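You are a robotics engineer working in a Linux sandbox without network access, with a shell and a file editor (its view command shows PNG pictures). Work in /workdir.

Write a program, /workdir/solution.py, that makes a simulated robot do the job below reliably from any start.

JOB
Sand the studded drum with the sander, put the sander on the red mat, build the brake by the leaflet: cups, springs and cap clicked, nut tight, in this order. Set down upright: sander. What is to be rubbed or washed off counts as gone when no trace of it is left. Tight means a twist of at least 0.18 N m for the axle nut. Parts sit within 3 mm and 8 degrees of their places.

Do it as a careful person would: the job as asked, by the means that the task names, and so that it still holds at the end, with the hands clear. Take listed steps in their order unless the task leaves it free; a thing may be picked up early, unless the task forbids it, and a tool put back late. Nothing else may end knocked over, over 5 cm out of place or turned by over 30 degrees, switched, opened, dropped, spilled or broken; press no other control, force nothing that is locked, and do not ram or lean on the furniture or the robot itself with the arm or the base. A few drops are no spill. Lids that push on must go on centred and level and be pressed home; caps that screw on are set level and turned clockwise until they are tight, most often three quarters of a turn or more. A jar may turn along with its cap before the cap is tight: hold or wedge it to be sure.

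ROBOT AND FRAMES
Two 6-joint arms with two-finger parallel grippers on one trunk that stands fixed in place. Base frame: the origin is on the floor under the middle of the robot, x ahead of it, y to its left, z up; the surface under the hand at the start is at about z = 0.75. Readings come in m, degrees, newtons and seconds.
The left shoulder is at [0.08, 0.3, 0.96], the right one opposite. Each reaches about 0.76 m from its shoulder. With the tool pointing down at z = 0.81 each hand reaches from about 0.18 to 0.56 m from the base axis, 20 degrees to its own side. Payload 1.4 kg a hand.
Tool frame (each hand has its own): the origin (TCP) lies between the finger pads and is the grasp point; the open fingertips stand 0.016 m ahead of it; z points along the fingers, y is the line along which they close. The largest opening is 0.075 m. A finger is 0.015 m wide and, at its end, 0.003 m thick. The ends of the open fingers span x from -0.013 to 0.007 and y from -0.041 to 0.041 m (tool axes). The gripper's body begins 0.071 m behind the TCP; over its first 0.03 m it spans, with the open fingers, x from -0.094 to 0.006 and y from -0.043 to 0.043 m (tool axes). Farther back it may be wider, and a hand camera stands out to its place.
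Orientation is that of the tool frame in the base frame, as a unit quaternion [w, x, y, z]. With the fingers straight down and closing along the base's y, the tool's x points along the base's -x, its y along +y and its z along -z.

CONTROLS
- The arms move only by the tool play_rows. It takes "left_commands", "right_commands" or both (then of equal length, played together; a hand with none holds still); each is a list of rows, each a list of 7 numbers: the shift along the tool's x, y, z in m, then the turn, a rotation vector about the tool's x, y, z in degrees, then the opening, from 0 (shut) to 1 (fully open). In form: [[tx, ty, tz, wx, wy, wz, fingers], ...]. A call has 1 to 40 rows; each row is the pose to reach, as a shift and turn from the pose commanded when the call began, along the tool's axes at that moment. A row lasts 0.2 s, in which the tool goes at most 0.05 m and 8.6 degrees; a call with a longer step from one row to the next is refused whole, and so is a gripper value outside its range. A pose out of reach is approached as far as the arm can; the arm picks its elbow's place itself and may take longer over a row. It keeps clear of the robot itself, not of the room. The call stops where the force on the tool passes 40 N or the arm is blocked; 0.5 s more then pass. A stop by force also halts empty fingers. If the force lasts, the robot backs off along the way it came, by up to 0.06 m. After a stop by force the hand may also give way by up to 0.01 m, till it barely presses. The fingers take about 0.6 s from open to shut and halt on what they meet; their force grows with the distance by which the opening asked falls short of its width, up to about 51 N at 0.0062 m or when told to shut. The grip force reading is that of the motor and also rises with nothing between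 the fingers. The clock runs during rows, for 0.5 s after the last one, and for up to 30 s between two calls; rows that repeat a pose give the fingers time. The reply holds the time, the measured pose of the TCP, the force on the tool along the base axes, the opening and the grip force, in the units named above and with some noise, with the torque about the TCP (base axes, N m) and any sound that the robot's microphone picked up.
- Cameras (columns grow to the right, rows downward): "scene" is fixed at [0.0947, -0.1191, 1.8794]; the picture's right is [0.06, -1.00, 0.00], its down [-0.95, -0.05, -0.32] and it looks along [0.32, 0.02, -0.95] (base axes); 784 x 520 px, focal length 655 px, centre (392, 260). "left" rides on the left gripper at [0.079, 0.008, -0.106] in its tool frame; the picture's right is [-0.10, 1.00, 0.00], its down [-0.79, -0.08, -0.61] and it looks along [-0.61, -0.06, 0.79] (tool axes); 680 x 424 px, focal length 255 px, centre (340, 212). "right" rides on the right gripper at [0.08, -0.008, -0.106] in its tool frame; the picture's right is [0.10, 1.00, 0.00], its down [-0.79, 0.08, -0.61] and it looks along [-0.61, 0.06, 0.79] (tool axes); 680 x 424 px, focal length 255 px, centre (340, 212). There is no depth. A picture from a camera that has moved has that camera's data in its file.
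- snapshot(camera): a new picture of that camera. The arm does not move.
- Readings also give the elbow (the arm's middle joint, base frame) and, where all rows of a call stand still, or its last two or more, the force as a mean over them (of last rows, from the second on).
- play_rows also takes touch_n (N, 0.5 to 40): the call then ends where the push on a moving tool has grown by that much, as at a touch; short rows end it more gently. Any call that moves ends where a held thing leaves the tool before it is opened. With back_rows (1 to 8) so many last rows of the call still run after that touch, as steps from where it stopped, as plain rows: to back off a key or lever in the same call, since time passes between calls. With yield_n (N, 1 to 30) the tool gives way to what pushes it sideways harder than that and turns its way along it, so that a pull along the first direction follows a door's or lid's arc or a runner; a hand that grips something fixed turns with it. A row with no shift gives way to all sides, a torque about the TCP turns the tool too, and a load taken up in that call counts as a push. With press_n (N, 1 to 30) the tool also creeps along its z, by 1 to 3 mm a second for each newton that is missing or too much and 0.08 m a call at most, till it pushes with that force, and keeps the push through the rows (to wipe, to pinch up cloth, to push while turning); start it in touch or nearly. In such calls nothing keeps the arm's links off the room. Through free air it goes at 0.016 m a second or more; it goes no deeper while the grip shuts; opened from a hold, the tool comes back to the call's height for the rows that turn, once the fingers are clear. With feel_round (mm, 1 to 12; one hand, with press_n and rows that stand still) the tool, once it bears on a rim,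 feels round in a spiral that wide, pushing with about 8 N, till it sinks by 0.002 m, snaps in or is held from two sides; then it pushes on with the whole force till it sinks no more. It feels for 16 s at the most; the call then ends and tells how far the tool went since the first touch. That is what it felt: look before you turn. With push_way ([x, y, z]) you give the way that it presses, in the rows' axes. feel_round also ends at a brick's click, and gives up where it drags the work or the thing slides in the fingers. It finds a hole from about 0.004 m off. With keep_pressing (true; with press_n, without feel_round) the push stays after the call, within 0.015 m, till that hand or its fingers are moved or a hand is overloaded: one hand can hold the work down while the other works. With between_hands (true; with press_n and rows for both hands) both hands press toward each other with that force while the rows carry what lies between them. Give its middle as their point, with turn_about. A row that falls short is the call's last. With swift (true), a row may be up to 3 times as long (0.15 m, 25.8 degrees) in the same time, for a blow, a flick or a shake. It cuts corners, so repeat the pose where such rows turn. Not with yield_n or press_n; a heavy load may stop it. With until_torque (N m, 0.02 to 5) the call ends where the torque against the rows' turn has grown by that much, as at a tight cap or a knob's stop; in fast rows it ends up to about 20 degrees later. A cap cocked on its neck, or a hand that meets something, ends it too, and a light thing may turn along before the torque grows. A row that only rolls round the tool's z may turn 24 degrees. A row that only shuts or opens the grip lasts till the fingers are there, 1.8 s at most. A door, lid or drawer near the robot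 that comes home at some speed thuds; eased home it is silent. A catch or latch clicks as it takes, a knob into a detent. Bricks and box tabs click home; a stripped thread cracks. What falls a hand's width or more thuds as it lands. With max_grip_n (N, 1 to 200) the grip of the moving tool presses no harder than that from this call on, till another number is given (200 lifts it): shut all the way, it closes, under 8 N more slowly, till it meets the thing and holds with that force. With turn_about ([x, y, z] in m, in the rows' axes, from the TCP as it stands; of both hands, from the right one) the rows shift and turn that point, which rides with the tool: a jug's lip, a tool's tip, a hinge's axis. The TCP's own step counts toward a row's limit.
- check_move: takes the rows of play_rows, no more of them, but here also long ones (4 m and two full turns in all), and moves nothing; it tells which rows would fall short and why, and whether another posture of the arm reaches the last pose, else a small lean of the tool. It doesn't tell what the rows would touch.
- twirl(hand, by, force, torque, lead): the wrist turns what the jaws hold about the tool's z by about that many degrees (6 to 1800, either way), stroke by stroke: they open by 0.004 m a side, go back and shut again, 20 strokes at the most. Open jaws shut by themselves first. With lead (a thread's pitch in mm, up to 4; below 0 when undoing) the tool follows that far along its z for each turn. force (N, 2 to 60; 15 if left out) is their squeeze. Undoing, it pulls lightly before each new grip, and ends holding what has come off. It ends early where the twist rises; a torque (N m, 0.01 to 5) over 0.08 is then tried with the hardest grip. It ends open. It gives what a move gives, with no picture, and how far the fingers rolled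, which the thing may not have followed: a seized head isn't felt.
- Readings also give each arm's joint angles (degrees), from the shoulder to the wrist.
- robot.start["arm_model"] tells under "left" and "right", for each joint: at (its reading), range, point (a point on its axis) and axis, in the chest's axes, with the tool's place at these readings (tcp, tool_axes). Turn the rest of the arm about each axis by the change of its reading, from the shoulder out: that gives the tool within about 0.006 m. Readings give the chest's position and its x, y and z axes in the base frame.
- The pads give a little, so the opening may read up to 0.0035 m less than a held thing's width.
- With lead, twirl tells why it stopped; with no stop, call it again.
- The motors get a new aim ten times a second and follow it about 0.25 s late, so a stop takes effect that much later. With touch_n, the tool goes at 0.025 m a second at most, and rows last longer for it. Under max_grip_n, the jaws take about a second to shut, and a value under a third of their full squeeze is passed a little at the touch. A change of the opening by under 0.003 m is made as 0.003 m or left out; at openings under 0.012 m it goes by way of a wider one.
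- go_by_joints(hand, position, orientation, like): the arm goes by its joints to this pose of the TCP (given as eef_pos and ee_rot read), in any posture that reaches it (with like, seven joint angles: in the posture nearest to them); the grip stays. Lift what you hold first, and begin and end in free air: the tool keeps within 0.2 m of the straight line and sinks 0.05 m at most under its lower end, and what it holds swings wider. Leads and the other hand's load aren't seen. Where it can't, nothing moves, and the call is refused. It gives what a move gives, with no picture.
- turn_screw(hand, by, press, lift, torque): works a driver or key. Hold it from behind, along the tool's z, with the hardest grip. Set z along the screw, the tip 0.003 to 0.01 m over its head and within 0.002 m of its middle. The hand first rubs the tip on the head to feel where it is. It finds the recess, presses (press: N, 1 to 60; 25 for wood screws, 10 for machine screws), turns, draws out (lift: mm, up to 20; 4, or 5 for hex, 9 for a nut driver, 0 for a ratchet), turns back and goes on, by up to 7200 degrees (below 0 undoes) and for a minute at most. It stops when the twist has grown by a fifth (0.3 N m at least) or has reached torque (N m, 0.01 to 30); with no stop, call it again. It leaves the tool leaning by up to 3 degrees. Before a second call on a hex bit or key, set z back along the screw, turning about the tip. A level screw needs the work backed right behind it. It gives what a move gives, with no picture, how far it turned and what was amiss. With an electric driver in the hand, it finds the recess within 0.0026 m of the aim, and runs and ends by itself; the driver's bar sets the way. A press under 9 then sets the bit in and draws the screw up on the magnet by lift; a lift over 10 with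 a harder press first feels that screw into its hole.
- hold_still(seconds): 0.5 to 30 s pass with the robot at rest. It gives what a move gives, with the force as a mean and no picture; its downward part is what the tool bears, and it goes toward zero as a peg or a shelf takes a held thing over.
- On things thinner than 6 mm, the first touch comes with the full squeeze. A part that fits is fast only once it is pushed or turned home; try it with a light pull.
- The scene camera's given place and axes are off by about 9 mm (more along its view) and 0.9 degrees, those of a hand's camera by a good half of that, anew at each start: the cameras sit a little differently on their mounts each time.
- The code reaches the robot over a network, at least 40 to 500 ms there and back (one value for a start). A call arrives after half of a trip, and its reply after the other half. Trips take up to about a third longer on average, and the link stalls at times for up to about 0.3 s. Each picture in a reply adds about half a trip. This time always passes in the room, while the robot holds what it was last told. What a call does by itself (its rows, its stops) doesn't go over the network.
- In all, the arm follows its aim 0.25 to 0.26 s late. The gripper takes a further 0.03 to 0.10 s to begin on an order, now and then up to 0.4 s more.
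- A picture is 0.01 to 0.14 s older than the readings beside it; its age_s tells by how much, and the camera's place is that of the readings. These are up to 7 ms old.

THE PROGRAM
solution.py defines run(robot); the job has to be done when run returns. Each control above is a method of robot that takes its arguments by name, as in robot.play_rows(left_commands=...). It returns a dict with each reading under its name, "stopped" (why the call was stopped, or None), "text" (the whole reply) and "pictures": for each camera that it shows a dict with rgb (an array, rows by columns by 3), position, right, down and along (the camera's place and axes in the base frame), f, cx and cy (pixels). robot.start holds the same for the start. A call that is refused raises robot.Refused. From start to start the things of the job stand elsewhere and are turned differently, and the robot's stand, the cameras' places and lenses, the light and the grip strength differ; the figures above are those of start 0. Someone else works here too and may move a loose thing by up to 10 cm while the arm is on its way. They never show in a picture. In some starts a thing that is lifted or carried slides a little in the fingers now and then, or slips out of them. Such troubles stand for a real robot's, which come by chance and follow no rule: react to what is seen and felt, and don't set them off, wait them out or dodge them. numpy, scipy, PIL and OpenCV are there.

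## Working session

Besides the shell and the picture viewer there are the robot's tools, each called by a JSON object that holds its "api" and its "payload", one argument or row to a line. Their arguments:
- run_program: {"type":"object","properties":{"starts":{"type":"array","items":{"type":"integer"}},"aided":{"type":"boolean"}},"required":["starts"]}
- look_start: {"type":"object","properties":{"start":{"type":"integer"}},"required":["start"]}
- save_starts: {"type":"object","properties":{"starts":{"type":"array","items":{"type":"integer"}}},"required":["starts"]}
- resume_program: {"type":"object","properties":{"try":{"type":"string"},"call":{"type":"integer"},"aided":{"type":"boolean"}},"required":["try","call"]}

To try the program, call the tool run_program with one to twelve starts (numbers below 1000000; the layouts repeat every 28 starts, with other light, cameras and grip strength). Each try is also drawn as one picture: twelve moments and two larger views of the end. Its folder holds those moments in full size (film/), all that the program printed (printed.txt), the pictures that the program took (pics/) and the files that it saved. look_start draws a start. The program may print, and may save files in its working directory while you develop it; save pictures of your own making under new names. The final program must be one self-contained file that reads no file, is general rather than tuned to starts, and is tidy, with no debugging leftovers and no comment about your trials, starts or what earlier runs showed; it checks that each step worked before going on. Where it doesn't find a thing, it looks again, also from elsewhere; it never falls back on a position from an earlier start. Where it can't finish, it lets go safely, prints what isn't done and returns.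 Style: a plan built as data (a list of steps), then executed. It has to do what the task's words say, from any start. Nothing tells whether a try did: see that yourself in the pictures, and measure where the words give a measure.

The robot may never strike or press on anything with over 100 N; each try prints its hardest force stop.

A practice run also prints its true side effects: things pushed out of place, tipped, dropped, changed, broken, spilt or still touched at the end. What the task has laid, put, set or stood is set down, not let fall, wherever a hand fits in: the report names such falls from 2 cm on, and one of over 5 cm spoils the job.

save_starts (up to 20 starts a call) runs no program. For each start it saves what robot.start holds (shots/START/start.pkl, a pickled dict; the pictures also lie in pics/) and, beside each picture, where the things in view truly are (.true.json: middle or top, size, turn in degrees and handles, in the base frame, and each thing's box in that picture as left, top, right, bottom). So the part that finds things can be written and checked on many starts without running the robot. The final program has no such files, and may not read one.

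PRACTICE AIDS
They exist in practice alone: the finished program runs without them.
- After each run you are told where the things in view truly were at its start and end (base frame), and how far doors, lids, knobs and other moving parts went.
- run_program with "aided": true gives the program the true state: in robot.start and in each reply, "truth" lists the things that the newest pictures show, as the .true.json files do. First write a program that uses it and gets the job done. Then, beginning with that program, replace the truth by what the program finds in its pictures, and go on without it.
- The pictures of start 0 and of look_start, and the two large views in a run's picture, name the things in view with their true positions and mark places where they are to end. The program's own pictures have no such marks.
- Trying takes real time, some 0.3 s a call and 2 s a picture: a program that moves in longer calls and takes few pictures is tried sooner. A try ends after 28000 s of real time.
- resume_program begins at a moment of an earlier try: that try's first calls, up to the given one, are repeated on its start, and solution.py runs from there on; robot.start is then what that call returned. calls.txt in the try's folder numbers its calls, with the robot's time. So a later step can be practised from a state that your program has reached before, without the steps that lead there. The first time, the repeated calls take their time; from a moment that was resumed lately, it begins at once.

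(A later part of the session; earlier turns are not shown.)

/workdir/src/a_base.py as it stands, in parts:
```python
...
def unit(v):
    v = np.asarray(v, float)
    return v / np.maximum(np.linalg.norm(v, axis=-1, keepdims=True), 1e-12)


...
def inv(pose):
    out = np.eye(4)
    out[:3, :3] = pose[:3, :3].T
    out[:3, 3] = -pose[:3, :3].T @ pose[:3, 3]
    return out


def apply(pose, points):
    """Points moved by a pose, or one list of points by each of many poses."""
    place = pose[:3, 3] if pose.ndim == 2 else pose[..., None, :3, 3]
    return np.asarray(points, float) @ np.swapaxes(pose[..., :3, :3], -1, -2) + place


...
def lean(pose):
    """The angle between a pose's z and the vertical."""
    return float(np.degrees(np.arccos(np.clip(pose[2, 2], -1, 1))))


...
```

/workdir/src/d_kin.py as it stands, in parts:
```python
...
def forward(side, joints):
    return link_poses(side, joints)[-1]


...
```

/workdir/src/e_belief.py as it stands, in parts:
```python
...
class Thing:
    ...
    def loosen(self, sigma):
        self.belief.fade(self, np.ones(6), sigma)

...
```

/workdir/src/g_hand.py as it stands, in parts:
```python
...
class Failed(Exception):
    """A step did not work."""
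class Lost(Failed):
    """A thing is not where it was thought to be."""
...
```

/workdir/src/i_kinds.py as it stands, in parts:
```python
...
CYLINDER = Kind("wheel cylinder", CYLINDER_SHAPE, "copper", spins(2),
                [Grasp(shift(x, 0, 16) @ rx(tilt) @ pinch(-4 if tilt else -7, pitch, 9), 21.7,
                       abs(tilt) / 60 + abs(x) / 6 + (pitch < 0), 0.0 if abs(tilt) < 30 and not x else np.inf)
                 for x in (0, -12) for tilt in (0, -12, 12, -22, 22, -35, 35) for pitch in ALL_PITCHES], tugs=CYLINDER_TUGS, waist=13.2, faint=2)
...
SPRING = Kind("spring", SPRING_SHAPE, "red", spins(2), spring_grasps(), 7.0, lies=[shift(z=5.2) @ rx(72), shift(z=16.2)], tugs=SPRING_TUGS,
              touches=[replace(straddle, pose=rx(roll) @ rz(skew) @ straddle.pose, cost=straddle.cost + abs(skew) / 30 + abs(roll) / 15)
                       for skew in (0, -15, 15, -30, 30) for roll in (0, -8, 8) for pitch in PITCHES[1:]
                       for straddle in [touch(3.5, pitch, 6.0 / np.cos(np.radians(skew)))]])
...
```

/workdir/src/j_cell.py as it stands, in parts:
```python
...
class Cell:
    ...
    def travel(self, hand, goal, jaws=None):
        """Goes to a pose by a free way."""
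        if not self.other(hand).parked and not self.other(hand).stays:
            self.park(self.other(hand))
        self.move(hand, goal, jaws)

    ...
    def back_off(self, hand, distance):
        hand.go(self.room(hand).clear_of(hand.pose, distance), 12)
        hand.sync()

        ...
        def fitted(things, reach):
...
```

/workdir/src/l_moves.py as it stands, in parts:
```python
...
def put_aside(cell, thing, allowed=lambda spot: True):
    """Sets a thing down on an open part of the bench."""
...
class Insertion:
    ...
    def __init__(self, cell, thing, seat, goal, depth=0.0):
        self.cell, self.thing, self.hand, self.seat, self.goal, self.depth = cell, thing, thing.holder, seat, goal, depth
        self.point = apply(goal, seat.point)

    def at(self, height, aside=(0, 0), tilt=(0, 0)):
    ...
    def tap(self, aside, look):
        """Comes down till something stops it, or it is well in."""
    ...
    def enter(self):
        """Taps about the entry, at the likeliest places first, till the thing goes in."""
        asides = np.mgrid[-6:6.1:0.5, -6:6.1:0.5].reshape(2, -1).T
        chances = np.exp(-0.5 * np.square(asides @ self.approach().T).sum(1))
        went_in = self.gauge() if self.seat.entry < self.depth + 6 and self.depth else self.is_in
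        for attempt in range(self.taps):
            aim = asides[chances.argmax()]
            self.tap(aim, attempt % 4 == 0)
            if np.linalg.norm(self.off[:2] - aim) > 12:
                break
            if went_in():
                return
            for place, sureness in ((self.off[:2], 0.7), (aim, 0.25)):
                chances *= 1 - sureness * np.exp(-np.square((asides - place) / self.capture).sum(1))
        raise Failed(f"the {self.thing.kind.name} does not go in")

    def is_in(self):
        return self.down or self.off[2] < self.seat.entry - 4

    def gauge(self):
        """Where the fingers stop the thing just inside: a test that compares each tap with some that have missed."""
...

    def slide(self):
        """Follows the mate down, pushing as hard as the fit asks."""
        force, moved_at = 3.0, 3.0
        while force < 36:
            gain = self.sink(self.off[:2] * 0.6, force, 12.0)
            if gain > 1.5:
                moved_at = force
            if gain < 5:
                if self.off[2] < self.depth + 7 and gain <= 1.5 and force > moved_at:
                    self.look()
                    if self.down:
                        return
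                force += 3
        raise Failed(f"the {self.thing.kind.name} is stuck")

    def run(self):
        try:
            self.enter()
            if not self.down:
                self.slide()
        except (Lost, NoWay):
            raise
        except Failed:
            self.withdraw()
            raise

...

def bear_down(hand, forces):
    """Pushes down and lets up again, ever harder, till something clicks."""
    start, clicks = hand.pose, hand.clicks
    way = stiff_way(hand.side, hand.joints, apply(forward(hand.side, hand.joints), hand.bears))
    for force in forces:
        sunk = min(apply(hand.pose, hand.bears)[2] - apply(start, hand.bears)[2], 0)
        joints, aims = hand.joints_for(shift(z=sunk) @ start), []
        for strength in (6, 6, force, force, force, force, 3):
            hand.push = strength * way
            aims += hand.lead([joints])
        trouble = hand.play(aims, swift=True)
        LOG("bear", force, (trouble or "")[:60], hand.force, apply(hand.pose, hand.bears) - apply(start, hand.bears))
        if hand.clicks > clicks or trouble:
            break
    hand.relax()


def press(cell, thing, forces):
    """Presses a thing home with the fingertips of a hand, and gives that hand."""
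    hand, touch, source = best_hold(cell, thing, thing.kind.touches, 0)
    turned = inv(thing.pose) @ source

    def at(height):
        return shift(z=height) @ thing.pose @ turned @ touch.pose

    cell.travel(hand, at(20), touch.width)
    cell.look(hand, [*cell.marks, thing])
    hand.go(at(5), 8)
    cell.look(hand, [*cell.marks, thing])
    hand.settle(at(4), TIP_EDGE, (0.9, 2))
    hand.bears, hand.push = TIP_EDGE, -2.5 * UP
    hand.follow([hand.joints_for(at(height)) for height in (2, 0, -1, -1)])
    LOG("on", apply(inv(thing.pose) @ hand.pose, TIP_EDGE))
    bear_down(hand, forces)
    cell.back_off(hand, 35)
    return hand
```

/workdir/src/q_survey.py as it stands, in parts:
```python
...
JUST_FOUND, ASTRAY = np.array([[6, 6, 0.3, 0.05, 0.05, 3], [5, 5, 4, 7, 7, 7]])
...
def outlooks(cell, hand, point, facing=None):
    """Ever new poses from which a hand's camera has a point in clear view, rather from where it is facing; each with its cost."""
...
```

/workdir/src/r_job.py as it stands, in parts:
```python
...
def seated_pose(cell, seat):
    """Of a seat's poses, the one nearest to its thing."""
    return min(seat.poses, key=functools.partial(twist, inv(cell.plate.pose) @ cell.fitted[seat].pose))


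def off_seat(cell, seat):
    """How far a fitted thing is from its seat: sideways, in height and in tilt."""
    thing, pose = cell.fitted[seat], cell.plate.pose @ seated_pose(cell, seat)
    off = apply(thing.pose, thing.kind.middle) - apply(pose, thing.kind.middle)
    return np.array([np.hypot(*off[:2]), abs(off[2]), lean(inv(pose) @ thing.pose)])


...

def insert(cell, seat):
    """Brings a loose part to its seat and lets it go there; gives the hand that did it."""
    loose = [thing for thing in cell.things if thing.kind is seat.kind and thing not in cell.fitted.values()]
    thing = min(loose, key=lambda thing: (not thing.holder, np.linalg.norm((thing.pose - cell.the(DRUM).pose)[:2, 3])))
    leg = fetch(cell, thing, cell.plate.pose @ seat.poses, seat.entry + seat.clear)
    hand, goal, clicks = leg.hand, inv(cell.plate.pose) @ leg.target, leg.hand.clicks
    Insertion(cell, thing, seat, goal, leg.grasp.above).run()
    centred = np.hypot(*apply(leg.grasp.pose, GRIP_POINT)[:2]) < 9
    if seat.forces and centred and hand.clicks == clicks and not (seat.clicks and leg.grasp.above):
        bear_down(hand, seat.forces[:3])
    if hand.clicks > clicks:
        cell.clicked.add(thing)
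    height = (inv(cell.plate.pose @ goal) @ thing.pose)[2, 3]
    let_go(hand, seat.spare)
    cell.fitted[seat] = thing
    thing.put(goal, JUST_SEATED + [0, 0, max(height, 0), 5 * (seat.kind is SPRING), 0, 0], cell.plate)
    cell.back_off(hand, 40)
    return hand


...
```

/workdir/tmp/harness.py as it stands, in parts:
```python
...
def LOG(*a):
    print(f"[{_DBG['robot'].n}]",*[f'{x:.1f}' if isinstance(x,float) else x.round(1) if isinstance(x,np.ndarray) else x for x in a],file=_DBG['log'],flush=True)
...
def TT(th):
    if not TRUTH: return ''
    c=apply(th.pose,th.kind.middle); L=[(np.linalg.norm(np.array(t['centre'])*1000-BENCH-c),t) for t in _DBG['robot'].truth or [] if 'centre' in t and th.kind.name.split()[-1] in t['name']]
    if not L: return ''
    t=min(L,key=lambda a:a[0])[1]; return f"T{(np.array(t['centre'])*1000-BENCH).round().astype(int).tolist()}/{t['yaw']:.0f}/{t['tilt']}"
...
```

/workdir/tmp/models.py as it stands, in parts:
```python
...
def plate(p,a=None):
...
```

View /workdir/tmp/m1.png

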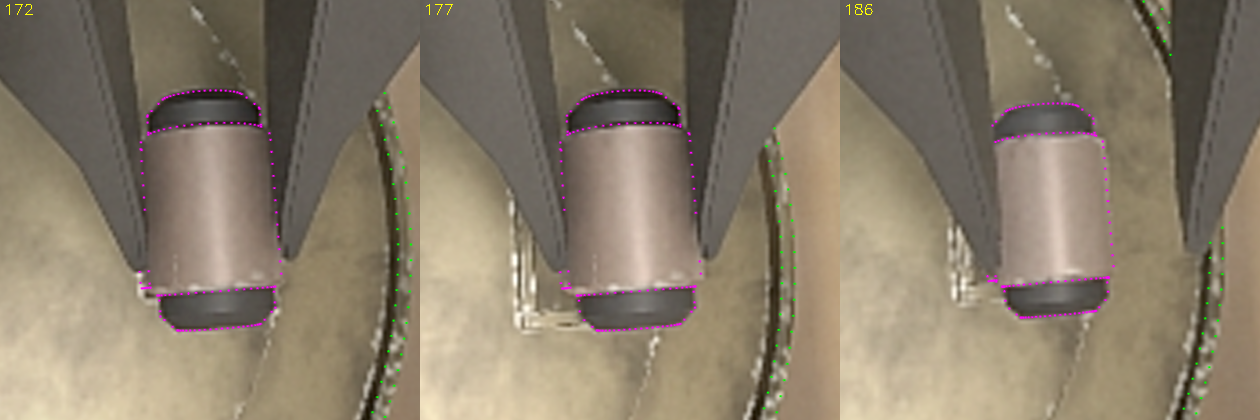

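```bash
cd /workdir && for r in runs/059_* runs/06*; do awk -v r=${r#runs/} '/STEP/{s=$3} /sits/{print s, r, $0}' $r/log.txt; done | sort -n -s -k1,1 | awk '$1>3' | cut -c1-90 | head -90; cat src/n_drum.py | sed -n '/^class Lowering/,/^def /p'
```

```text
4 059_start0 [295] sits True [1.3 0.1 0.3] T[544, -20, 59]/-90/0
4 060_start1 [295] sits True [1.1 0.6 0.2] T[545, 30, 59]/-90/0
4 060_start23 [187] sits True [0.1 0.2 0.3] T[495, 81, 59]/-90/0
4 060_start24 [463] sits True [1.5 0.5 0.2] T[544, 30, 59]/-90/0
4 060_start4 [705] sits True [0.8 0.5 0.4] T[595, 81, 59]/-90/0
4 061_start21 [289] sits True [0.5 0.3 0.2] T[545, 81, 59]/-90/0
4 061_start23 [185] sits True [ 1.1 -0.2  0.4] T[494, 81, 59]/-90/0
4 061_start24 [203] sits True [1.2 0.5 0.2] T[544, 30, 59]/-90/0
4 061_start25 [212] sits True [ 0.9 -0.1  0.3] T[544, 131, 59]/-90/0
4 061_start27 [200] sits True [ 0.7 -0.   0.1] T[595, 81, 59]/-89/0
4 061_start6 [239] sits True [1.4 0.3 0.2] T[494, 82, 59]/-89/0
5 059_start0 [326] sits True [1.  0.  0.3] T[544, 59, 59]/90/180
5 060_start1 [321] sits True [ 1.2 -0.2  0.2] T[544, 109, 59]/90/180
5 060_start23 [211] sits True [1.1 0.  0.2] T[494, 159, 59]/90/180
5 060_start24 [486] sits True [ 0.6 -0.2  0.4] T[545, 110, 59]/90/180
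5 060_start4 [746] sits True [0.7 0.8 0.4] T[595, 159, 59]/90/180
5 061_start21 [314] sits True [ 0.9 -0.5  0.3] T[544, 159, 59]/90/180
5 061_start23 [207] sits True [ 0.9 -0.1  0.2] T[494, 159, 59]/90/180
5 061_start24 [247] sits True [1.3 0.3 0.4] T[544, 109, 59]/90/180
5 061_start25 [234] sits True [ 0.7 -0.1  0.2] T[545, 209, 59]/90/180
5 061_start27 [228] sits True [ 0.9 -0.5  0.3] T[594, 159, 59]/90/180
5 061_start6 [263] sits True [0.8 0.6 0.2] T[495, 160, 59]/90/180
6 060_start23 [285] sits False [ 0. -0.  0.] T[518, 120, 53]/-167/90
6 060_start23 [287] sits False [ 0. -0.  0.] T[518, 120, 53]/-167/90
6 060_start23 [289] sits False [ 0. -0.  0.] T[518, 120, 53]/-167/90
6 060_start23 [291] sits False [ 0. -0.  0.] T[518, 120, 53]/-167/90
6 060_start4 [864] sits False [0. 0. 0.] T[625, 99, 51]/40/180
6 060_start4 [866] sits True [ 5.9 -5.4  7.6] T[625, 99, 51]/40/180
6 060_start4 [868] sits False [ 5.9 -5.4  7.6] T[625, 99, 51]/40/180
6 060_start4 [870] sits False [ 5.9 -5.4  7.6] T[625, 99, 51]/40/180
6 061_start21 [346] sits True [0.6 0.5 0.6] T[545, 64, 68]/105/0
6 061_start23 [241] sits True [0.2 0.4 1. ] T[495, 64, 68]/132/0
6 061_start24 [343] sits True [0.2 0.5 0.6] T[545, 14, 68]/-142/0
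6 061_start24 [356] sits True [0.2 0.5 0.2] T[545, 14, 68]/-145/0
6 061_start24 [371] sits True [0.3 0.5 0.2] T[545, 14, 68]/-145/0
6 061_start25 [272] sits True [0.3 0.5 0.5] T[545, 114, 68]/52/0
6 061_start27 [262] sits True [0.7 0.4 0.3] T[595, 64, 68]/-18/0
6 061_start6 [297] sits True [0.2 0.4 0.2] T[495, 64, 68]/-144/0
7 061_start27 [307] sits True [0.2 0.4 0.3] T[595, 176, 68]/-25/0
8 061_start21 [480] sits True [ 1.7 -3.   7.9] T[587, 120, 65]/-91/141
8 061_start21 [495] sits True [0.7 1.3 1.8] T[582, 120, 65]/-88/161
8 061_start21 [515] sits True [ 1.3 -5.1  3.9] T[583, 120, 64]/-87/157
8 061_start21 [532] sits False [ 0. -0.  0.] T[565, 118, 58]/-81/172
8 061_start21 [534] sits 0 [ 0. -0.  0.] T[565, 118, 58]/-81/172
8 061_start21 [536] sits 0 [ 0. -0.  0.] T[565, 118, 58]/-81/172
8 061_start21 [538] sits 0 [ 0. -0.  0.] T[565, 118, 58]/-81/172
8 061_start23 [338] sits True [ 0.6 -5.4  2.6] T[531, 121, 65]/94/155
8 061_start23 [356] sits True [ 1.3 -2.9  7.5] T[529, 121, 65]/95/160
8 061_start23 [374] sits False [0. 0. 0.] T[527, 122, 64]/95/151
8 061_start23 [376] sits 1 [ 4.5 -4.1  2.8] T[527, 122, 64]/95/151
8 061_start23 [378] sits 2 [ 2.6 -6.5  2.3] T[527, 122, 64]/95/151
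8 061_start23 [380] sits 3 [ 2.6 -6.6  3.9] T[527, 122, 64]/95/151
8 061_start23 [394] sits True [ 2.4 -3.   0.4] T[527, 120, 64]/95/157
8 061_start23 [397] sits True [ 2.4 -3.   0.4] T[527, 120, 64]/95/157
8 061_start23 [416] sits True [ 3.3 -3.3  7.8] T[527, 120, 64]/95/161
8 061_start23 [437] sits False [0. 0. 0.] T[525, 120, 63]/96/160
8 061_start23 [439] sits 1 [ 7.8 -5.9  6.2] T[525, 120, 63]/96/160
8 061_start23 [441] sits 2 [ 8.  -7.4  0.5] T[525, 120, 63]/96/160
8 061_start23 [443] sits 3 [ 9.8 -5.3  9. ] T[525, 120, 63]/96/160
8 061_start23 [443] FAILED click the far spring in the spring sits askew fit:2711 check_se
8 061_start23 [474] sits False [0. 0. 0.] T[524, 117, 63]/88/170
8 061_start23 [476] sits 0 [0. 0. 0.] T[524, 117, 63]/88/170
8 061_start23 [478] sits 0 [0. 0. 0.] T[524, 117, 63]/88/170
8 061_start23 [480] sits 1 [ 9.8 -4.9  7.3] T[524, 117, 63]/88/170
8 061_start23 [633] sits True [ 1.4 -5.9  3.1] T[531, 121, 65]/88/172
8 061_start23 [651] sits True [ 2.3 -3.6  9.2] T[528, 121, 64]/88/157
8 061_start23 [668] sits True [ 2.  -2.8 10.5] T[526, 121, 64]/88/154
8 061_start23 [681] sits True [ 4.8 -3.9  8.9] T[526, 121, 64]/88/170
8 061_start23 [683] sits 1 [ 5.3 -3.7 26. ] T[526, 121, 64]/88/170
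8 061_start23 [685] sits 2 [ 4.1 -3.7 44.3] T[526, 121, 64]/88/170
8 061_start23 [687] sits 3 [ 3.6 -4.6 42.7] T[526, 121, 64]/88/170
8 061_start23 [687] FAILED click the far spring in the spring sits askew fit:2720 check_se
8 061_start23 [687] END failed 8 the spring sits askew
8 061_start24 [478] sits True [0.5 1.1 0.2] T[582, 70, 63]/93/0
8 061_start25 [507] sits True [ 1.4 -5.1  4.3] T[579, 170, 68]/-90/58
8 061_start25 [523] sits True [ 1.3 -5.2  0.5] T[580, 170, 64]/-86/153
8 061_start25 [538] sits True [ 1.1 -1.3 11.3] T[578, 170, 64]/-85/154
8 061_start25 [556] sits True [ 3.5 -4.3  3. ] T[579, 170, 64]/-85/163
8 061_start25 [558] sits 1 [ 3.7 -4.4 16.1] T[579, 170, 64]/-85/163
8 061_start25 [560] sits 2 [ 3.5 -4.3 19.5] T[579, 170, 64]/-85/163
8 061_start25 [562] sits 3 [ 3.6 -4.  23.7] T[579, 170, 64]/-85/163
8 061_start25 [562] FAILED click the far spring in the spring sits askew fit:2720 check_se
8 061_start27 [358] sits True [0.2 1.  0.2] T[632, 120, 63]/93/0
8 061_start6 [385] sits True [0.5 1.3 0.5] T[532, 120, 63]/88/0
8 062_start23 [70] sits True [0.2 1.3 0.7] T[532, 120, 63]/87/0
8 062_start23 [75] sits True [1.1 0.2 3.1] T[532, 120, 63]/87/0
8 062_start23 [78] sits True [1.1 0.2 3.1] T[532, 120, 63]/87/0
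8 062_start23 [81] sits True [1.1 0.2 3.1] T[532, 120, 63]/87/0
8 062_start23 [84] sits True [1.1 0.2 3.1] T[532, 120, 63]/87/0
8 062_start23 [87] sits True [1.1 0.2 3.1] T[532, 120, 63]/87/0
class Lowering(Insertion):
    """The insertion of the drum, which hangs in the yoke."""

    taps, capture = 45, 1.8

    def at(self, height, aside=(0, 0)):
        return self.cell.plate.pose @ shift(*aside, height) @ self.goal

    def look(self):
        self.hand.look()

    def hover(self, height, aside, tolerance, tries):
        self.hand.settle(self.at(height, aside), (*tolerance, 1.0), tries)

    def approach(self):
        yoke, top = self.hand, CARRY_HEIGHT - DRUM_FOOT
        yoke.go(shift(z=CARRY_HEIGHT - self.thing.pose[2, 3]) @ self.thing.pose)
        yoke.settle(shift(z=CARRY_HEIGHT - self.thing.pose[2, 3]) @ self.thing.pose, (10, 6, 3), 4)
        yoke.go(self.at(top))
        for height, tolerance in ((top, 5), (top - 42, 3), (self.seat.entry + 18, 1.5)):
            yoke.go(self.at(height))
            self.look()
            self.hover(height, (0, 0), (tolerance, 4), 6)
        return np.eye(2) / 3

    def tap(self, aside, look):
        """Once the drum has met the spacer, it is rubbed about on it."""
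        if self.off[2] > self.seat.entry + 3:
            return super().tap(aside, look)
        for _ in range(2):
            self.hand.learn(self.at(self.off[2], aside))
            while not self.is_in() and self.sink(aside, step=5) > 1.5:
                pass

    def rise(self, height, aside):
        for hand in self.cell.hands:
            hand.push = np.zeros(3)
        self.hand.step(self.at(height, aside))

    def sink(self, aside, force=3.0, step=8.0):
        before = self.off[2]
        for hand in self.cell.hands:
            hand.push = -(force - 2) / 2 * UP
        self.hand.step(self.at(max(before - step, -2), aside))
        return before - self.off[2]

    def withdraw(self):
        """Takes the drum back to where it stood."""
        yoke = self.hand
        self.rise(self.off[2], self.off[:2])
        for pose in (self.at(CARRY_HEIGHT - DRUM_FOOT), shift(z=CARRY_HEIGHT) @ yoke.place, shift(z=15) @ yoke.place):
            yoke.go(pose)
        yoke.go(shift(z=-2) @ yoke.place, 6)
        yoke.bear((7, 3, 0))


def take_drum(cell, drum, place, grasps):
```

```bash
cd /workdir && cat src/j_cell.py
```

```text
# ---------------------------------------------------------------------------------------------
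# The cell: both hands and all known things; looking and travelling.
# ---------------------------------------------------------------------------------------------

# What belongs to the work station, in the plate's frame: two fixtures, and the neighbouring job with its leaflet.
FIXTURES = {RACK: shift(70, 200), STAND: shift(-180, -35)}
KEEP_OUT = np.concatenate([cloud(prism(box(*plan), 0, height, GREY).faces, 8) for plan, height in
                          (((-150, 40, -900, -540), 145), ((80, 260, -1000, -725), 280))])
LOOSE_IN_HAND = np.array([0.5, 0.1, 0.5, 1.0, 2.5, 0.7])
SLID_IN_HAND = np.array([3.0, 0.3, 3.0, 2.0, 8.0, 2.0])
NUDGED = np.array([6.0, 6.0, 0.0, 0.0, 0.0, 6.0])


def unroll(spring, picture, eye, pose, hiders):
    """A coil looks the same however it is rolled: rolls a spring to where its hooks show, and tells whether it did."""
    rolls = np.arange(-180, 180, 6)
    points = apply(inv(eye) @ pose @ rx(rolls), HOOK_LINE).reshape(-1, 3)
    redness = np.log(picture.smooth + 8) @ np.float32(PAINTS["red"])
    on, beside = (picture.sample(picture.project(points[:, None] + np.c_[ring(radius), np.zeros(16)]), redness)
                  for radius in (1.1, 4.5))
    ridges = (np.percentile(on, 85, axis=1) - np.percentile(beside, 65, axis=1)) * 2
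    shown = (picture.shows(points) & ~hidden(points, apply(inv(eye), hiders))
             & ~hidden(3 * points, apply(inv(eye) @ pose, SPRING_COIL.faces)))
    scores = np.where(shown, ridges.clip(0, 1) - 0.3, 0).reshape(len(rolls), -1).sum(1)
    scores = ndimage.uniform_filter1d(scores, 3, mode="wrap")
    if scores.max() > 1 and abs(rolls[scores.argmax()]) > 20: LOG("roll", rolls[scores.argmax()], float(scores.max()), float(scores[np.abs(rolls) < 20].max()), TT(spring))
    if scores.max() < max(scores[np.abs(rolls) < 20].max(), 0.9) + 1.3:
        return False
    spring.base = spring.base @ rx(rolls[scores.argmax()])
    return True


class Watcher:
    """The fixed camera over the bench."""

    side, held, sights, fingers = "scene", None, [], NO_FACES

    def __init__(self, robot, belief):
        self.robot, self.belief, self.told = robot, belief, Picture(robot.start["pictures"]["scene"]).told
        belief.reset("scene", [6.0, 6.0, 10.0, 0.7, 0.7, 0.7])

    def camera(self, x):
        return self.belief.stepped(x, "scene", self.told, self.told)

    @property
    def eye(self):
        return self.camera(self.belief.mean)[0]

    def snapshot(self):
        return Picture(self.robot.snapshot(camera="scene")["pictures"]["scene"])


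class Cell:
    def __init__(self, robot):
        self.robot, self.belief = robot, Belief()
        self.watcher = Watcher(robot, self.belief)
        self.hands = [Hand(robot, self.belief, side) for side in SIDES]
        self.things, self.plate = [], None
        self.fitted, self.clicked = {}, set()   # the thing in each seat; the things that have clicked home
        self.lost = set()

    def add(self, kind, pose, sigma):
        self.things.append(Thing(self.belief, kind, pose, sigma))
        return self.things[-1]

    def the(self, kind):
        return next(thing for thing in self.things if thing.kind is kind)

    @property
    def marks(self):
        """What shows where the brake is."""
        return [thing for thing in self.things if thing.kind is DRUM and thing.holder is self.plate] or [self.plate]

    def other(self, hand):
        return self.hands[1 - self.hands.index(hand)]

    def room(self, hand, without=()):
        points = [apply(thing.pose, thing.kind.points) for thing in self.things
                  if thing not in without and not isinstance(thing.holder, Hand)]
        if self.other(hand).stays:
            points.append(self.other(hand).points)
        points.append(apply(self.plate.pose, KEEP_OUT) if self.plate else np.zeros((1, 3)))
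        held = hand.held
        load = apply(inv(hand.pose) @ held.pose, held.kind.points[::len(held.kind.points) // 250 + 1]) if held else np.zeros((0, 3))
        return Room(hand, np.concatenate(points), load)

    def travel(self, hand, goal, jaws=None):
        """Goes to a pose by a free way."""
        if not self.other(hand).parked and not self.other(hand).stays:
            self.park(self.other(hand))
        self.move(hand, goal, jaws)

    def move(self, hand, goal, jaws=None):
        opening = hand.opening if jaws is None else max(jaws, hand.opening)
        way = self.room(hand).way(hand.pose, goal, opening)
        if way is None:
            raise NoWay(f"no free way for the {hand.side} hand")
        joints = [hand.joints_for(pose) for pose in way]
        hand.parked = False
        trouble = hand.follow(joints + joints[-1:], jaws)
        LOG("moved", hand.side[0], len(joints), np.abs(hand.joints - joints[-1]).max(), np.linalg.norm((hand.pose - goal)[:3, 3]))
        if trouble or np.abs(hand.joints - joints[-1]).max() > 6:
            raise Failed(f"the {hand.side} hand was held up on its way")

    def back_off(self, hand, distance):
        hand.go(self.room(hand).clear_of(hand.pose, distance), 12)
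        hand.sync()

    def park(self, hand):
        s = SIDES[hand.side]
        self.move(hand, tool_pose([260, s * 580, 220], s * 55, 28))
        hand.parked = True

    def park_all(self):
        for hand in self.hands:
            if not hand.parked:
                self.park(hand)

    def hiders(self, camera):
        """What of the robot may hide things from a camera."""
        return np.concatenate([hand.body if hand is camera else hand.solid for hand in self.hands])

    def look(self, hand, things, reach=0, picture=None, least=0.42, spreads=SPREADS):
        """Takes a picture and sharpens the belief by it; tells whether the things were where they are thought to be."""
        picture = picture or hand.snapshot()
        if hand.held in things:
            hand.held.loosen(LOOSE_IN_HAND)
        eye = inv(hand.eye)
        near = [thing for thing in self.things if thing not in things
                and picture.shows(apply(eye @ thing.pose, thing.kind.points[::40])).any()]
        hiders = np.concatenate([self.hiders(hand)] + [apply(thing.pose, thing.kind.shape.faces) for thing in near])

        def fitted(things, reach):
            sights = [thing.sight for thing in things] + hand.sights
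            fit = self.belief.fit(picture, hand.camera, sights, hiders, reach, spreads)
            if any(unroll(thing, picture, hand.camera(fit.mean)[0], thing.frame(fit.mean)[0], np.r_[hiders, hand.fingers])
                   for thing in things if thing.kind is SPRING):
                fit = self.belief.fit(picture, hand.camera, sights, hiders, reach, spreads)
            good = fit.surprise < 8 and all(score > least or count < 15 for score, count, _ in zip(fit.scores, fit.counts, things))
            DEBUG(self, hand, picture, things, fit, good)
            return fit, good

        fit, good = fitted(things, reach)
        for loose in things:
            if not good and loose is not self.plate and loose.holder in (None, hand):
                loose.loosen(SLID_IN_HAND if loose.holder else NUDGED)
                fit, good = fitted(sorted(things, key=lambda thing: thing is not loose), max(reach, 16))
        if good:
            self.belief.accept(fit)
        return good
```

```bash
cd /workdir && for r in runs/05[5-9]_* runs/06*; do awk -v r=${r#runs/} '/STEP/{s=$3} /sits/{print s, r, $0}' $r/log.txt; done | sort -n -s -k1,1 | awk '$1>9' | cut -c1-90 | head -60; tmp/lg 064_25 90 112 "" 150
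```

```text
10 059_start0 [642] sits True [0.7 0.7 0.2] T[545, 20, 77]/172/0
10 060_start1 [714] sits True [0.5 0.7 0.5] T[545, 70, 77]/41/0
10 061_start24 [615] sits True [0.8 0.3 0.4] T[545, 70, 77]/-66/0
10 061_start27 [508] sits True [0.9 0.5 0.3] T[595, 120, 77]/90/0
11 059_start0 [693] sits True [0.3 0.6 0.7] T[545, 20, 105]/131/0
11 060_start1 [750] sits True [0.5 0.7 0.7] T[545, 70, 105]/171/0
11 061_start24 [654] sits True [0.6 0.9 0.5] T[545, 70, 105]/154/0
11 061_start27 [568] sits True [0.1 0.7 1. ] T[595, 120, 105]/53/0
12 059_start0 [974] sits True [0.3 0.5 0.2] T[545, 20, 91]/123/0
12 060_start1 [1150] sits True [0.2 0.8 0.2] T[545, 70, 91]/-136/0
12 061_start27 [785] sits True [0.1 1.3 0.3] T[595, 120, 91]/-40/0
13 059_start0 [1022] sits True [0.4 0.4 1.1] T[545, 20, 133]/43/2
13 060_start1 [1321] sits True [ 0.6 -0.2  0.8] T[545, 70, 133]/67/0
13 061_start27 [829] sits True [0.5 5.6 0.2] T[595, 120, 138]/62/0
13 061_start27 [841] sits True [0.4 0.8 0.6] T[595, 120, 133]/62/0
14 059_start0 [1045] sits True [0.7 0.2 0.6] T[545, 20, 141]/-75/2
14 060_start1 [1344] sits True [1.3 0.9 1.1] T[545, 71, 141]/-88/0
14 061_start27 [869] sits True [0.9 1.6 2.1] T[595, 120, 141]/-75/0
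15 059_start0 [1081] sits True [ 0.3 -0.4  0.6] T[545, 20, 157]/-32/0
15 060_start1 [1367] sits True [ 0.3 -0.1  0.3] T[545, 70, 157]/-15/0
15 061_start27 [892] sits True [ 0.3 -0.4  0.8] T[595, 120, 157]/105/0
[90] moved l 18 1.2 6.2
[91] look l plate:0.64/328 spring:0.79/105 f0.80 s2.9 
[93] look l plate:0.62/323 spring:0.81/26 f0.74 s4.9 
[99] HEARD snap
[99] on [1.3 0.3 3 ]
[100] bear 14 [-2.4 -0.7 5 ] [-4.5 -5.8 -0.2]
[101] bear 20 [-3.8 -0.8 1.3] [-0.2 -2.3 0.7]
[102] bear 25 [0.3 -0.1 4.2] [-1.2 -4.7 0 ]
[103] bear 30 [-6.9 -2.4 -1.2] [-11.2 -0.5 -7.9]
[106] look l plate:0.66/347 spring:0.78/107 f0.78 s5.0 
[106] saved before 9 461
[106] STEP 9 click the near spring in t 958.8 cpu 16.4
[106] route spring 5.6 237 l771@[541 444 5]:1.3 l771@[393 231 17]:0.0 r58@[393 231 17]:1.6 r58@[498 173 67]:0.8
[106] NARROW -0.6 [0.3 20 ]
[107] moved l 24 0.4 5.1
[108] look l spring:0.79/153 f0.83 s1.3 
[110] look l spring:0.77/152 f0.83 s7.7 
```

```bash
cd /workdir && tmp/e <<'EOF'
cut('l_moves','''        went_in = self.gauge() if self.seat.entry < self.depth + 6 and self.depth else self.is_in
''','''    def slide(self):''','''        if self.depth and self.shallow:
            self.tap(-4 * unit(self.point[:2] + [0.1, 0]), True)
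            self.went_in()
        for attempt in range(self.taps):
            aim = asides[chances.argmax()]
            self.tap(aim, attempt % 4 == 0)
            if np.linalg.norm(self.off[:2] - aim) > 12:
                break
            if self.went_in():
                return
            for place, sureness in ((self.off[:2], 0.7), (aim, 0.25)):
                chances *= 1 - sureness * np.exp(-np.square((asides - place) / self.capture).sum(1))
        raise Failed(f"the {self.thing.kind.name} does not go in")

    def went_in(self):
        """Where the way in is short, the camera's depth is too rough: a tap is compared with those that have missed."""
        if self.well_in or not self.shallow:
            return self.well_in
        level = apply(forward(self.hand.side, self.hand.joints), self.probe)[2]
        LOG("level", level, np.array(self.misses))
        if self.misses and level < np.median(self.misses) - 1.4 and self.down and self.off[2] < self.seat.entry:
            return True
        if self.off[2] < self.seat.entry + 2.5:
            self.misses.append(level)
        return False

''')
sub('l_moves','''        self.point = apply(goal, seat.point)
''','''        self.point, self.shallow = apply(goal, seat.point), seat.entry < depth + 6
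        self.probe, self.misses = apply(thing.base, seat.point), []
''')
sub('l_moves','''    def look(self):
        before''','''    @property
    def well_in(self):
        return self.off[2] < self.seat.entry - 3.8

    def look(self):
        before''')
sub('l_moves','''            if not self.down:
                self.slide()''','''            if not self.down and not self.shallow:
                self.slide()''')
sub('n_drum','while not self.is_in() and','while not self.well_in and')
sub('l_moves','''    turned = inv(thing.pose) @ source

    def at(height):''','''    turned, clicks = inv(thing.pose) @ source, hand.clicks

    def at(height):''')
sub('l_moves','''    bear_down(hand, forces)
    cell.back_off(hand, 35)''','''    if hand.clicks == clicks:
        bear_down(hand, forces)
    cell.back_off(hand, 35)''')
cut('r_job','def off_seat','def insert','''def off_seat(cell, seat, pressed):
    """How far a fitted thing is from its seat, as a share of what is allowed; before it is pressed it may sit higher."""
    thing, pose = cell.fitted[seat], cell.plate.pose @ seated_pose(cell, seat)
    off = apply(thing.pose, thing.kind.middle) - apply(pose, thing.kind.middle)
    tilt = lean(inv(pose) @ thing.pose) / (30 if thing.kind is SPRING else 8 if pressed else 15)
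    LOG("sits", off, lean(inv(pose) @ thing.pose), TT(thing))
    return max(tilt, np.linalg.norm(off) / 2.9 if pressed else max(np.hypot(*off[:2]) / 3.5, abs(off[2]) / (seat.entry + 1)))


def check_seat(cell, hand, seat, pressed=True):
    """Makes sure that a thing is in its seat; where one picture leaves doubt, others are taken from other sides."""
    thing = cell.fitted[seat]
    things = list(dict.fromkeys([*cell.marks, thing]))
    if cell.look(hand, things) and off_seat(cell, seat, pressed) < (0.7 if pressed else 1):
        return
    thing.loosen(ASTRAY)
    sightings = 0
    for _, pose in itertools.islice(outlooks(cell, hand, apply(thing.pose, thing.kind.middle)), 3):
        cell.travel(hand, pose)
        sightings += cell.look(hand, things)
    if sightings < 2 or off_seat(cell, seat, pressed) >= 1:
        del cell.fitted[seat]
        if sightings < 2:
            raise Lost(thing, "is not in its seat")
        if thing.kind is CYLINDER:
            put_aside(cell, thing)
        raise Failed(f"the {thing.kind.name} sat askew")


''')
EOF
grep -n "ASTRAY\|is_in\|off_seat" src/*.py; cat src/p_find.py; cat src/e_belief.py | sed -n '/^class Thing/,$p'
```

```text
src/q_survey.py:11:JUST_FOUND, ASTRAY = np.array([[6, 6, 0.3, 0.05, 0.05, 3], [5, 5, 4, 7, 7, 7]])
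src/q_survey.py:104:                (merit, kind, pose), doubt = perched, ASTRAY
src/r_job.py:37:def off_seat(cell, seat, pressed):
src/r_job.py:50:    if cell.look(hand, things) and off_seat(cell, seat, pressed) < (0.7 if pressed else 1):
src/r_job.py:52:    thing.loosen(ASTRAY)
src/r_job.py:57:    if sightings < 2 or off_seat(cell, seat, pressed) >= 1:


# ---------------------------------------------------------------------------------------------
# Finding: a kind's paint is sought all over the bench, and the best places are tried by its edges.
# ---------------------------------------------------------------------------------------------

CELL_SIZE, PROBES = 3.0, 80


@functools.cache
def probes(kind, lie):
    """For each paint: points of a lying thing that have it, and points just round the thing."""
    points = apply(lying(kind, lie), kind.points)
    low, high = points[:, :2].min(0) - 12, points[:, :2].max(0) + 12
    plan = np.mgrid[low[0]:high[0]:1.5, low[1]:high[1]:1.5].reshape(2, -1).T
    distances, nearest = cKDTree(points[:, :2]).query(plan)
    around = np.c_[plan, points[nearest, 2]][(distances > 6) & (distances < 8)]
    ends = np.abs(kind.points[:, 0]) > kind.waist
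    parts = {kind.paint: points[~ends], "dark": points[ends]} if ends.any() else {kind.paint: points}
    return {paint: [group[np.linspace(0, len(group) - 1, PROBES).astype(int)] for group in (part, around)]
            for paint, part in parts.items()}


def lying(kind, lie):
    """A thing's pose with its middle over the origin; lie 0 is on the bench, 1 on a fixture."""
    return shift(*-apply(kind.lies[lie], kind.middle)[:2]) @ kind.lies[lie]


class View:
    """A picture from a known place. doubt: about that place, in degrees."""

    def __init__(self, picture, eye, hiders, doubt=0.5):
        self.picture, self.eye, self.hiders, self.doubt = picture, eye, hiders, doubt

    def uncovered(self, faces):
        """Which pixels are clear of some triangles."""
        faces, covered = apply(inv(self.eye), faces), np.zeros(self.picture.rgb.shape[:2], np.uint8)
        for corners in self.picture.project(faces[(faces[..., 2] > 5).all(1)]).clip(-9000, 9000).astype(np.int32):
            cv2.fillConvexPoly(covered, corners, 1)
        return cv2.dilate(covered, np.ones((5, 5), np.uint8)) == 0


class Search:
    """Looks for things within a box on the bench, given in some frame, in some views."""

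    doubt = np.array([10, 10, 0.3, 0.05, 0.05, 8])   # about a place that the paint shows

    def __init__(self, frame, area, views, known=()):
        self.grid, self.size = frame @ shift(*area[0]), ((area[2] - area[0]) / CELL_SIZE).astype(int)
        self.views, self.faces = [], [NO_FACES]
        for view in views:
            view.open = view.uncovered(view.hiders)
            view.weights = self.weights(view).astype(np.float32)
            weights = view.weights * self.chart(view, view.open, 0)
            if weights.sum() > 300:
                colours = np.log(view.picture.smooth + 8)
                view.colours = colours - np.median(self.chart(view, colours, 0)[weights > 0.2 * weights.max()], 0)
                self.views.append(view)
        self.fixtures, self.taken = np.zeros((2, *self.size), np.uint8)
        for thing in known:
            self.note(thing.kind, thing.pose)

    def note(self, kind, pose):
        """Takes a known thing into account."""
        faces, fixture = apply(pose, kind.shape.faces), kind in FIXTURES
        for corners in (apply(inv(self.grid), faces[faces[..., 2].min(1) < 50])[..., 1::-1] / CELL_SIZE).round():
            cv2.fillConvexPoly(self.fixtures if fixture else self.taken, corners.astype(np.int32), 1)
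        if not fixture:
            self.faces.append(faces)
            for view in self.views:
                view.open &= view.uncovered(faces)

    def berths(self, kind):
        """The ways in which a thing may rest: its lie, the height of its floor, and where it can do so."""
        roomy = ndimage.distance_transform_edt(1 - self.taken) * CELL_SIZE > min(np.ptp(kind.points[:, :2], axis=0).min() / 2, 10)
        return [(lie, 0, roomy & (self.fixtures == lie)) for lie in range(len(kind.lies))]

    def spots(self, view, height):
        """Maps (row, column, 1) of the grid at a height to the camera's frame."""
        return (inv(view.eye) @ self.grid @ shift(z=height))[:3, [0, 1, 3]] * [CELL_SIZE, CELL_SIZE, 1]

    def chart(self, view, image, height):
        lens = np.r_[np.c_[view.picture.focal * np.eye(2), view.picture.centre], [UP]]
        return cv2.warpPerspective(image.astype(np.float32), (lens @ self.spots(view, height))[:, [1, 0, 2]],
                                   tuple(self.size[::-1]), flags=cv2.INTER_LINEAR | cv2.WARP_INVERSE_MAP)

    def weights(self, view):
        """How sharply a view shows each place: pixels to the mm, up to 1."""
        depth = np.tensordot(self.spots(view, 0)[2], [*np.indices(self.size), np.ones(self.size)], 1)
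        return np.where(depth > 50, view.picture.focal * np.sqrt(view.eye[2, 3] / depth.clip(50) ** 3), 0).clip(0, 1)

    def candidates(self, kind, count):
        """The poses at which the paint best fills the thing and stays out of what is round it."""
        reach = np.linalg.norm(kind.points[:, :2] - kind.middle[:2], axis=1).max()
        margin = int((reach + 16) / CELL_SIZE) + 2

        @functools.cache
        def likeness(paint, view):
            mixes = [view.colours @ np.float32(PAINTS[name]) for name in paint.split()]
            return np.dstack([np.maximum.reduce(mixes).clip(0, 1) * view.open, view.open])

        @functools.cache
        def layer(paint, level):
            sums = sum(self.chart(view, likeness(paint, view), 6 * level) * view.weights[..., None] for view in self.views)
            patches = cv2.morphologyEx(sums[..., 0] / (sums[..., 1] + 0.15), cv2.MORPH_TOPHAT, np.ones((2 * margin - 7,) * 2))
            return np.pad(patches, margin)

        def mean(paint, points):
            cells = np.round(points / [CELL_SIZE, CELL_SIZE, 6] + [margin, margin, 0]).astype(int)
            return sum(layer(paint, level)[i:i + self.size[0], j:j + self.size[1]] for i, j, level in cells) / len(cells)

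        def score(lie, pose):
            parts = [mean(paint, apply(pose, inside)) - mean(paint, apply(pose, around))
                     for paint, (inside, around) in probes(kind, lie).items()]
            return np.clip(parts, 0, None).prod(0) ** (1 / len(parts))

        tries = [(lie, shift(z=floor) @ rz(yaw), where)
                 for lie, floor, where in self.berths(kind) for yaw in yaws_to_try(kind, kind.lies[lie])]
        scores = np.array([score(lie, pose) * where for lie, pose, where in tries], np.float32)
        found = []
        for _ in range(count):
            k, i, j = np.unravel_index(scores.argmax(), scores.shape)
            lie, pose, _ = tries[k]
            found.append((float(scores[k, i, j]), self.grid @ shift(i * CELL_SIZE, j * CELL_SIZE) @ pose @ lying(kind, lie)))
            alike = [other[:3, 0] @ pose[:3, 0] > 0.8 for _, other, _ in tries]
            near = int(reach / CELL_SIZE / 2) + 3
            scores[alike, max(i - near, 0):i + near + 1, max(j - near, 0):j + near + 1] = -1
        return found

    def clearest(self, kind, pose, count):
        points = apply(pose, kind.points[::len(kind.points) // 60])
        merits = []
        for view in self.views:
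            seen = apply(inv(view.eye), points)
            shown = view.picture.shows(seen) & (view.picture.sample(view.picture.project(seen)[None], np.uint8(view.open))[0] > 0)
            merits.append(shown.mean() ** 2 * view.picture.focal / np.linalg.norm(seen.mean(0)))
        return [self.views[k] for k in np.argsort(merits)[::-1][:count] if merits[k] > 0.2 * max(merits)]

    def tried(self, kind, pose):
        """A pose made exact by the edges in the clearest views, and the share of the edges that were met."""
        belief, met, count = Belief(), 0.0, 10
        thing = Thing(belief, kind, pose, self.doubt)
        for view in self.clearest(kind, pose, 3):
            belief.reset(view, [2, 2, 2] + [view.doubt] * 3)
            camera = functools.partial(belief.stepped, key=view, pose=view.eye, pivot=view.eye)
            fit = belief.fit(view.picture, camera, [thing.sight], np.concatenate([view.hiders, *self.faces]),
                             round(view.doubt * view.picture.focal / 40))
            belief.accept(fit)
            if kind is SPRING:
                unroll(thing, view.picture, camera(belief.mean)[0], thing.pose, np.concatenate([view.hiders, *self.faces]))
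            met, count = met + fit.scores[0] * fit.counts[0] * np.exp(-fit.surprise ** 2 / 100), count + fit.counts[0]
        return met / count, thing.pose

    def find(self, kinds, count=4):
        """The best find of one of some kinds, as its merit, kind and pose."""
        finds = [(paint, kind, pose) for kind in kinds for paint, pose in self.candidates(kind, count * kind.faint)]
        best = max(paint for paint, _, _ in finds)
        tries = [(paint + 0.2 * (kind.faint - 1), kind, *self.tried(kind, pose @ nearby))
                 for paint, kind, pose in finds if paint >= 0.6 * best / kind.faint for nearby in kind.nearby]
        paint, kind, edges, pose = max(tries, key=lambda found: found[0] + 2 * found[2])
        self.last = sorted([(round(t[0], 2), round(float(t[2]), 2)) for t in tries], key=lambda t: -t[0] - 2 * t[1])[:3]
        return paint + 2 * edges, kind, pose


class Rummage(Search):
    """Looks for a thing that may have come down askew and on top of others."""

    doubt = np.array([10, 10, 4, 8, 8, 8])

    def __init__(self, spot, views, known, name):
        super().__init__(shift(*spot[:2]), box(-120, 120, -120, 120), views, [thing for thing in known if thing.kind.name == name])
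        self.faces += [apply(thing.pose, thing.kind.shape.faces) for thing in known]
        spindle = np.concatenate([NO_FACES] + [apply(thing.pose, SPINDLE.faces) for thing in known if thing.kind is PLATE])
        for view in self.views:
            view.open &= view.uncovered(spindle)
        points = np.concatenate([apply(inv(self.grid) @ thing.pose, thing.kind.points) for thing in known])
        self.tops = np.zeros(self.size + 2)
        np.maximum.at(self.tops, tuple(np.clip(points[:, :2] / CELL_SIZE + 1.5, 0, self.size + 1).astype(int).T), points[:, 2])
        self.tops = self.tops[1:-1, 1:-1]

    def berths(self, kind):
        highest = ndimage.maximum_filter(self.tops, int(np.ptp(kind.points, axis=0).max() / CELL_SIZE))
        lowest = ndimage.minimum_filter(self.tops, 5)
        return [(0, floor, (highest > floor - 4) & (lowest < floor + 8)) for floor in np.arange(0, min(highest.max(), 140) + 4, 6)]


def yaws_to_try(kind, lie):
    if len(kind.turns) > 6 or kind in (PLATE, DRUM):
        return [0]
    if kind is LEAFLET:
        return np.arange(-66, 67, 6)   # it faces the robot
    return np.arange(0, 360 / (len(kind.turns) if lean(lie) < 1 else 1), 15)
class Thing:
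    """A thing of some kind; it stands on the bench or rides on a holder (a hand or another thing)."""

    def __init__(self, belief, kind, pose, sigma):
        self.belief, self.kind = belief, kind
        self.put(pose, sigma)

    def put(self, pose, sigma, holder=None, pivot=None):
        """Starts afresh from a pose within the holder, with doubts along and about a pivot's axes."""
        self.base, self.holder = pose, holder
        self.pivot = shift(*apply(pose, self.kind.middle)) if pivot is None else pivot
        self.belief.reset(self, sigma)

    def loosen(self, sigma):
        self.belief.fade(self, np.ones(6), sigma)

    def frame(self, x):
        return self.belief.stepped(x, self, self.base, self.pivot, self.holder and self.holder.frame)

    @property
    def pose(self):
        return self.frame(self.belief.mean)[0]

    @property
    def sight(self):
        return Sight(self.kind.shape, self.frame)
```

```bash
cd /workdir && tmp/b 17 061_start24 654
```

```text
(no output)
```

{"api": "resume_program", "payload": {
  "try": "061_start24",
  "call": 654,
  "aided": true
}}

```text
start 24: the program ran to its end; ended at 1841 s after 648 calls; force stops 0; side effects: none; picture: runs/065_start24/film.png
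truly, at the start (base frame, m): sander middle [0.343, -0.138, 0.768], turned -103.0 degrees; studded drum middle [0.55, -0.166, 0.798], turned 51.0 degrees; red mat top [0.36, -0.27, 0.755], turned -90.0 degrees; wheel cylinder middle [0.366, 0.378, 0.763], turned 72.0 degrees; relined shoe middle [0.484, 0.415, 0.764], turned 77.0 degrees; wheel bearing middle [0.345, 0.108, 0.756], turned -36.0 degrees; relined shoe middle [0.422, 0.275, 0.764], turned -97.0 degrees; wheel bearing middle [0.406, 0.184, 0.756], turned 49.0 degrees; spacer tube middle [0.425, 0.061, 0.772], turned -174.0 degrees; axle washer middle [0.365, 0.035, 0.763], turned -90.0 degrees; hold-down cup middle [0.533, 0.488, 0.756], turned -8.0 degrees; hold-down cup middle [0.375, 0.44, 0.756], turned -128.0 degrees; return spring middle [0.653, 0.217, 0.754], turned -140.0 degrees; return spring middle [0.625, 0.376, 0.754], turned -17.0 degrees; axle nut middle [0.384, -0.025, 0.756], turned -144.0 degrees; dust cap middle [0.639, 0.47, 0.765], turned 4.0 degrees
truly, at the end (base frame, m): sander middle [0.355, -0.271, 0.773], turned -90.0 degrees; studded drum middle [0.545, 0.07, 0.841], turned 41.0 degrees; red mat top [0.36, -0.27, 0.755], turned -90.0 degrees; wheel bearing middle [0.545, 0.07, 0.886], turned 37.0 degrees; axle washer middle [0.365, 0.035, 0.763], turned -90.0 degrees; axle nut middle [0.384, -0.025, 0.756], turned -144.0 degrees; dust cap middle [0.639, 0.47, 0.765], turned 4.0 degrees; cork-lined disc middle [0.455, -0.59, 0.819], turned 0.0 degrees; cork-lined disc middle [0.455, -0.56, 0.819], turned 0.0 degrees; cork-lined disc middle [0.455, -0.62, 0.819], turned 0.0 degrees; cork-lined disc middle [0.455, -0.53, 0.819], turned 0.0 degrees; steel disc middle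 [0.455, -0.65, 0.818], turned 90.0 degrees; cork-lined disc middle [0.455, -0.5, 0.819], turned 0.0 degrees; steel disc middle [0.455, -0.68, 0.818], turned 90.0 degrees; steel disc middle [0.455, -0.71, 0.818], turned 90.0 degrees; steel disc middle [0.455, -0.74, 0.818], turned -90.0 degrees
press the outer bearing into the hub: the bearing does not go in
press the outer bearing into the hub: the bearing sat askew
press the outer bearing into the hub: the bearing is out of reach
press the outer bearing into the hub: the bearing is nowhere to be seen
```

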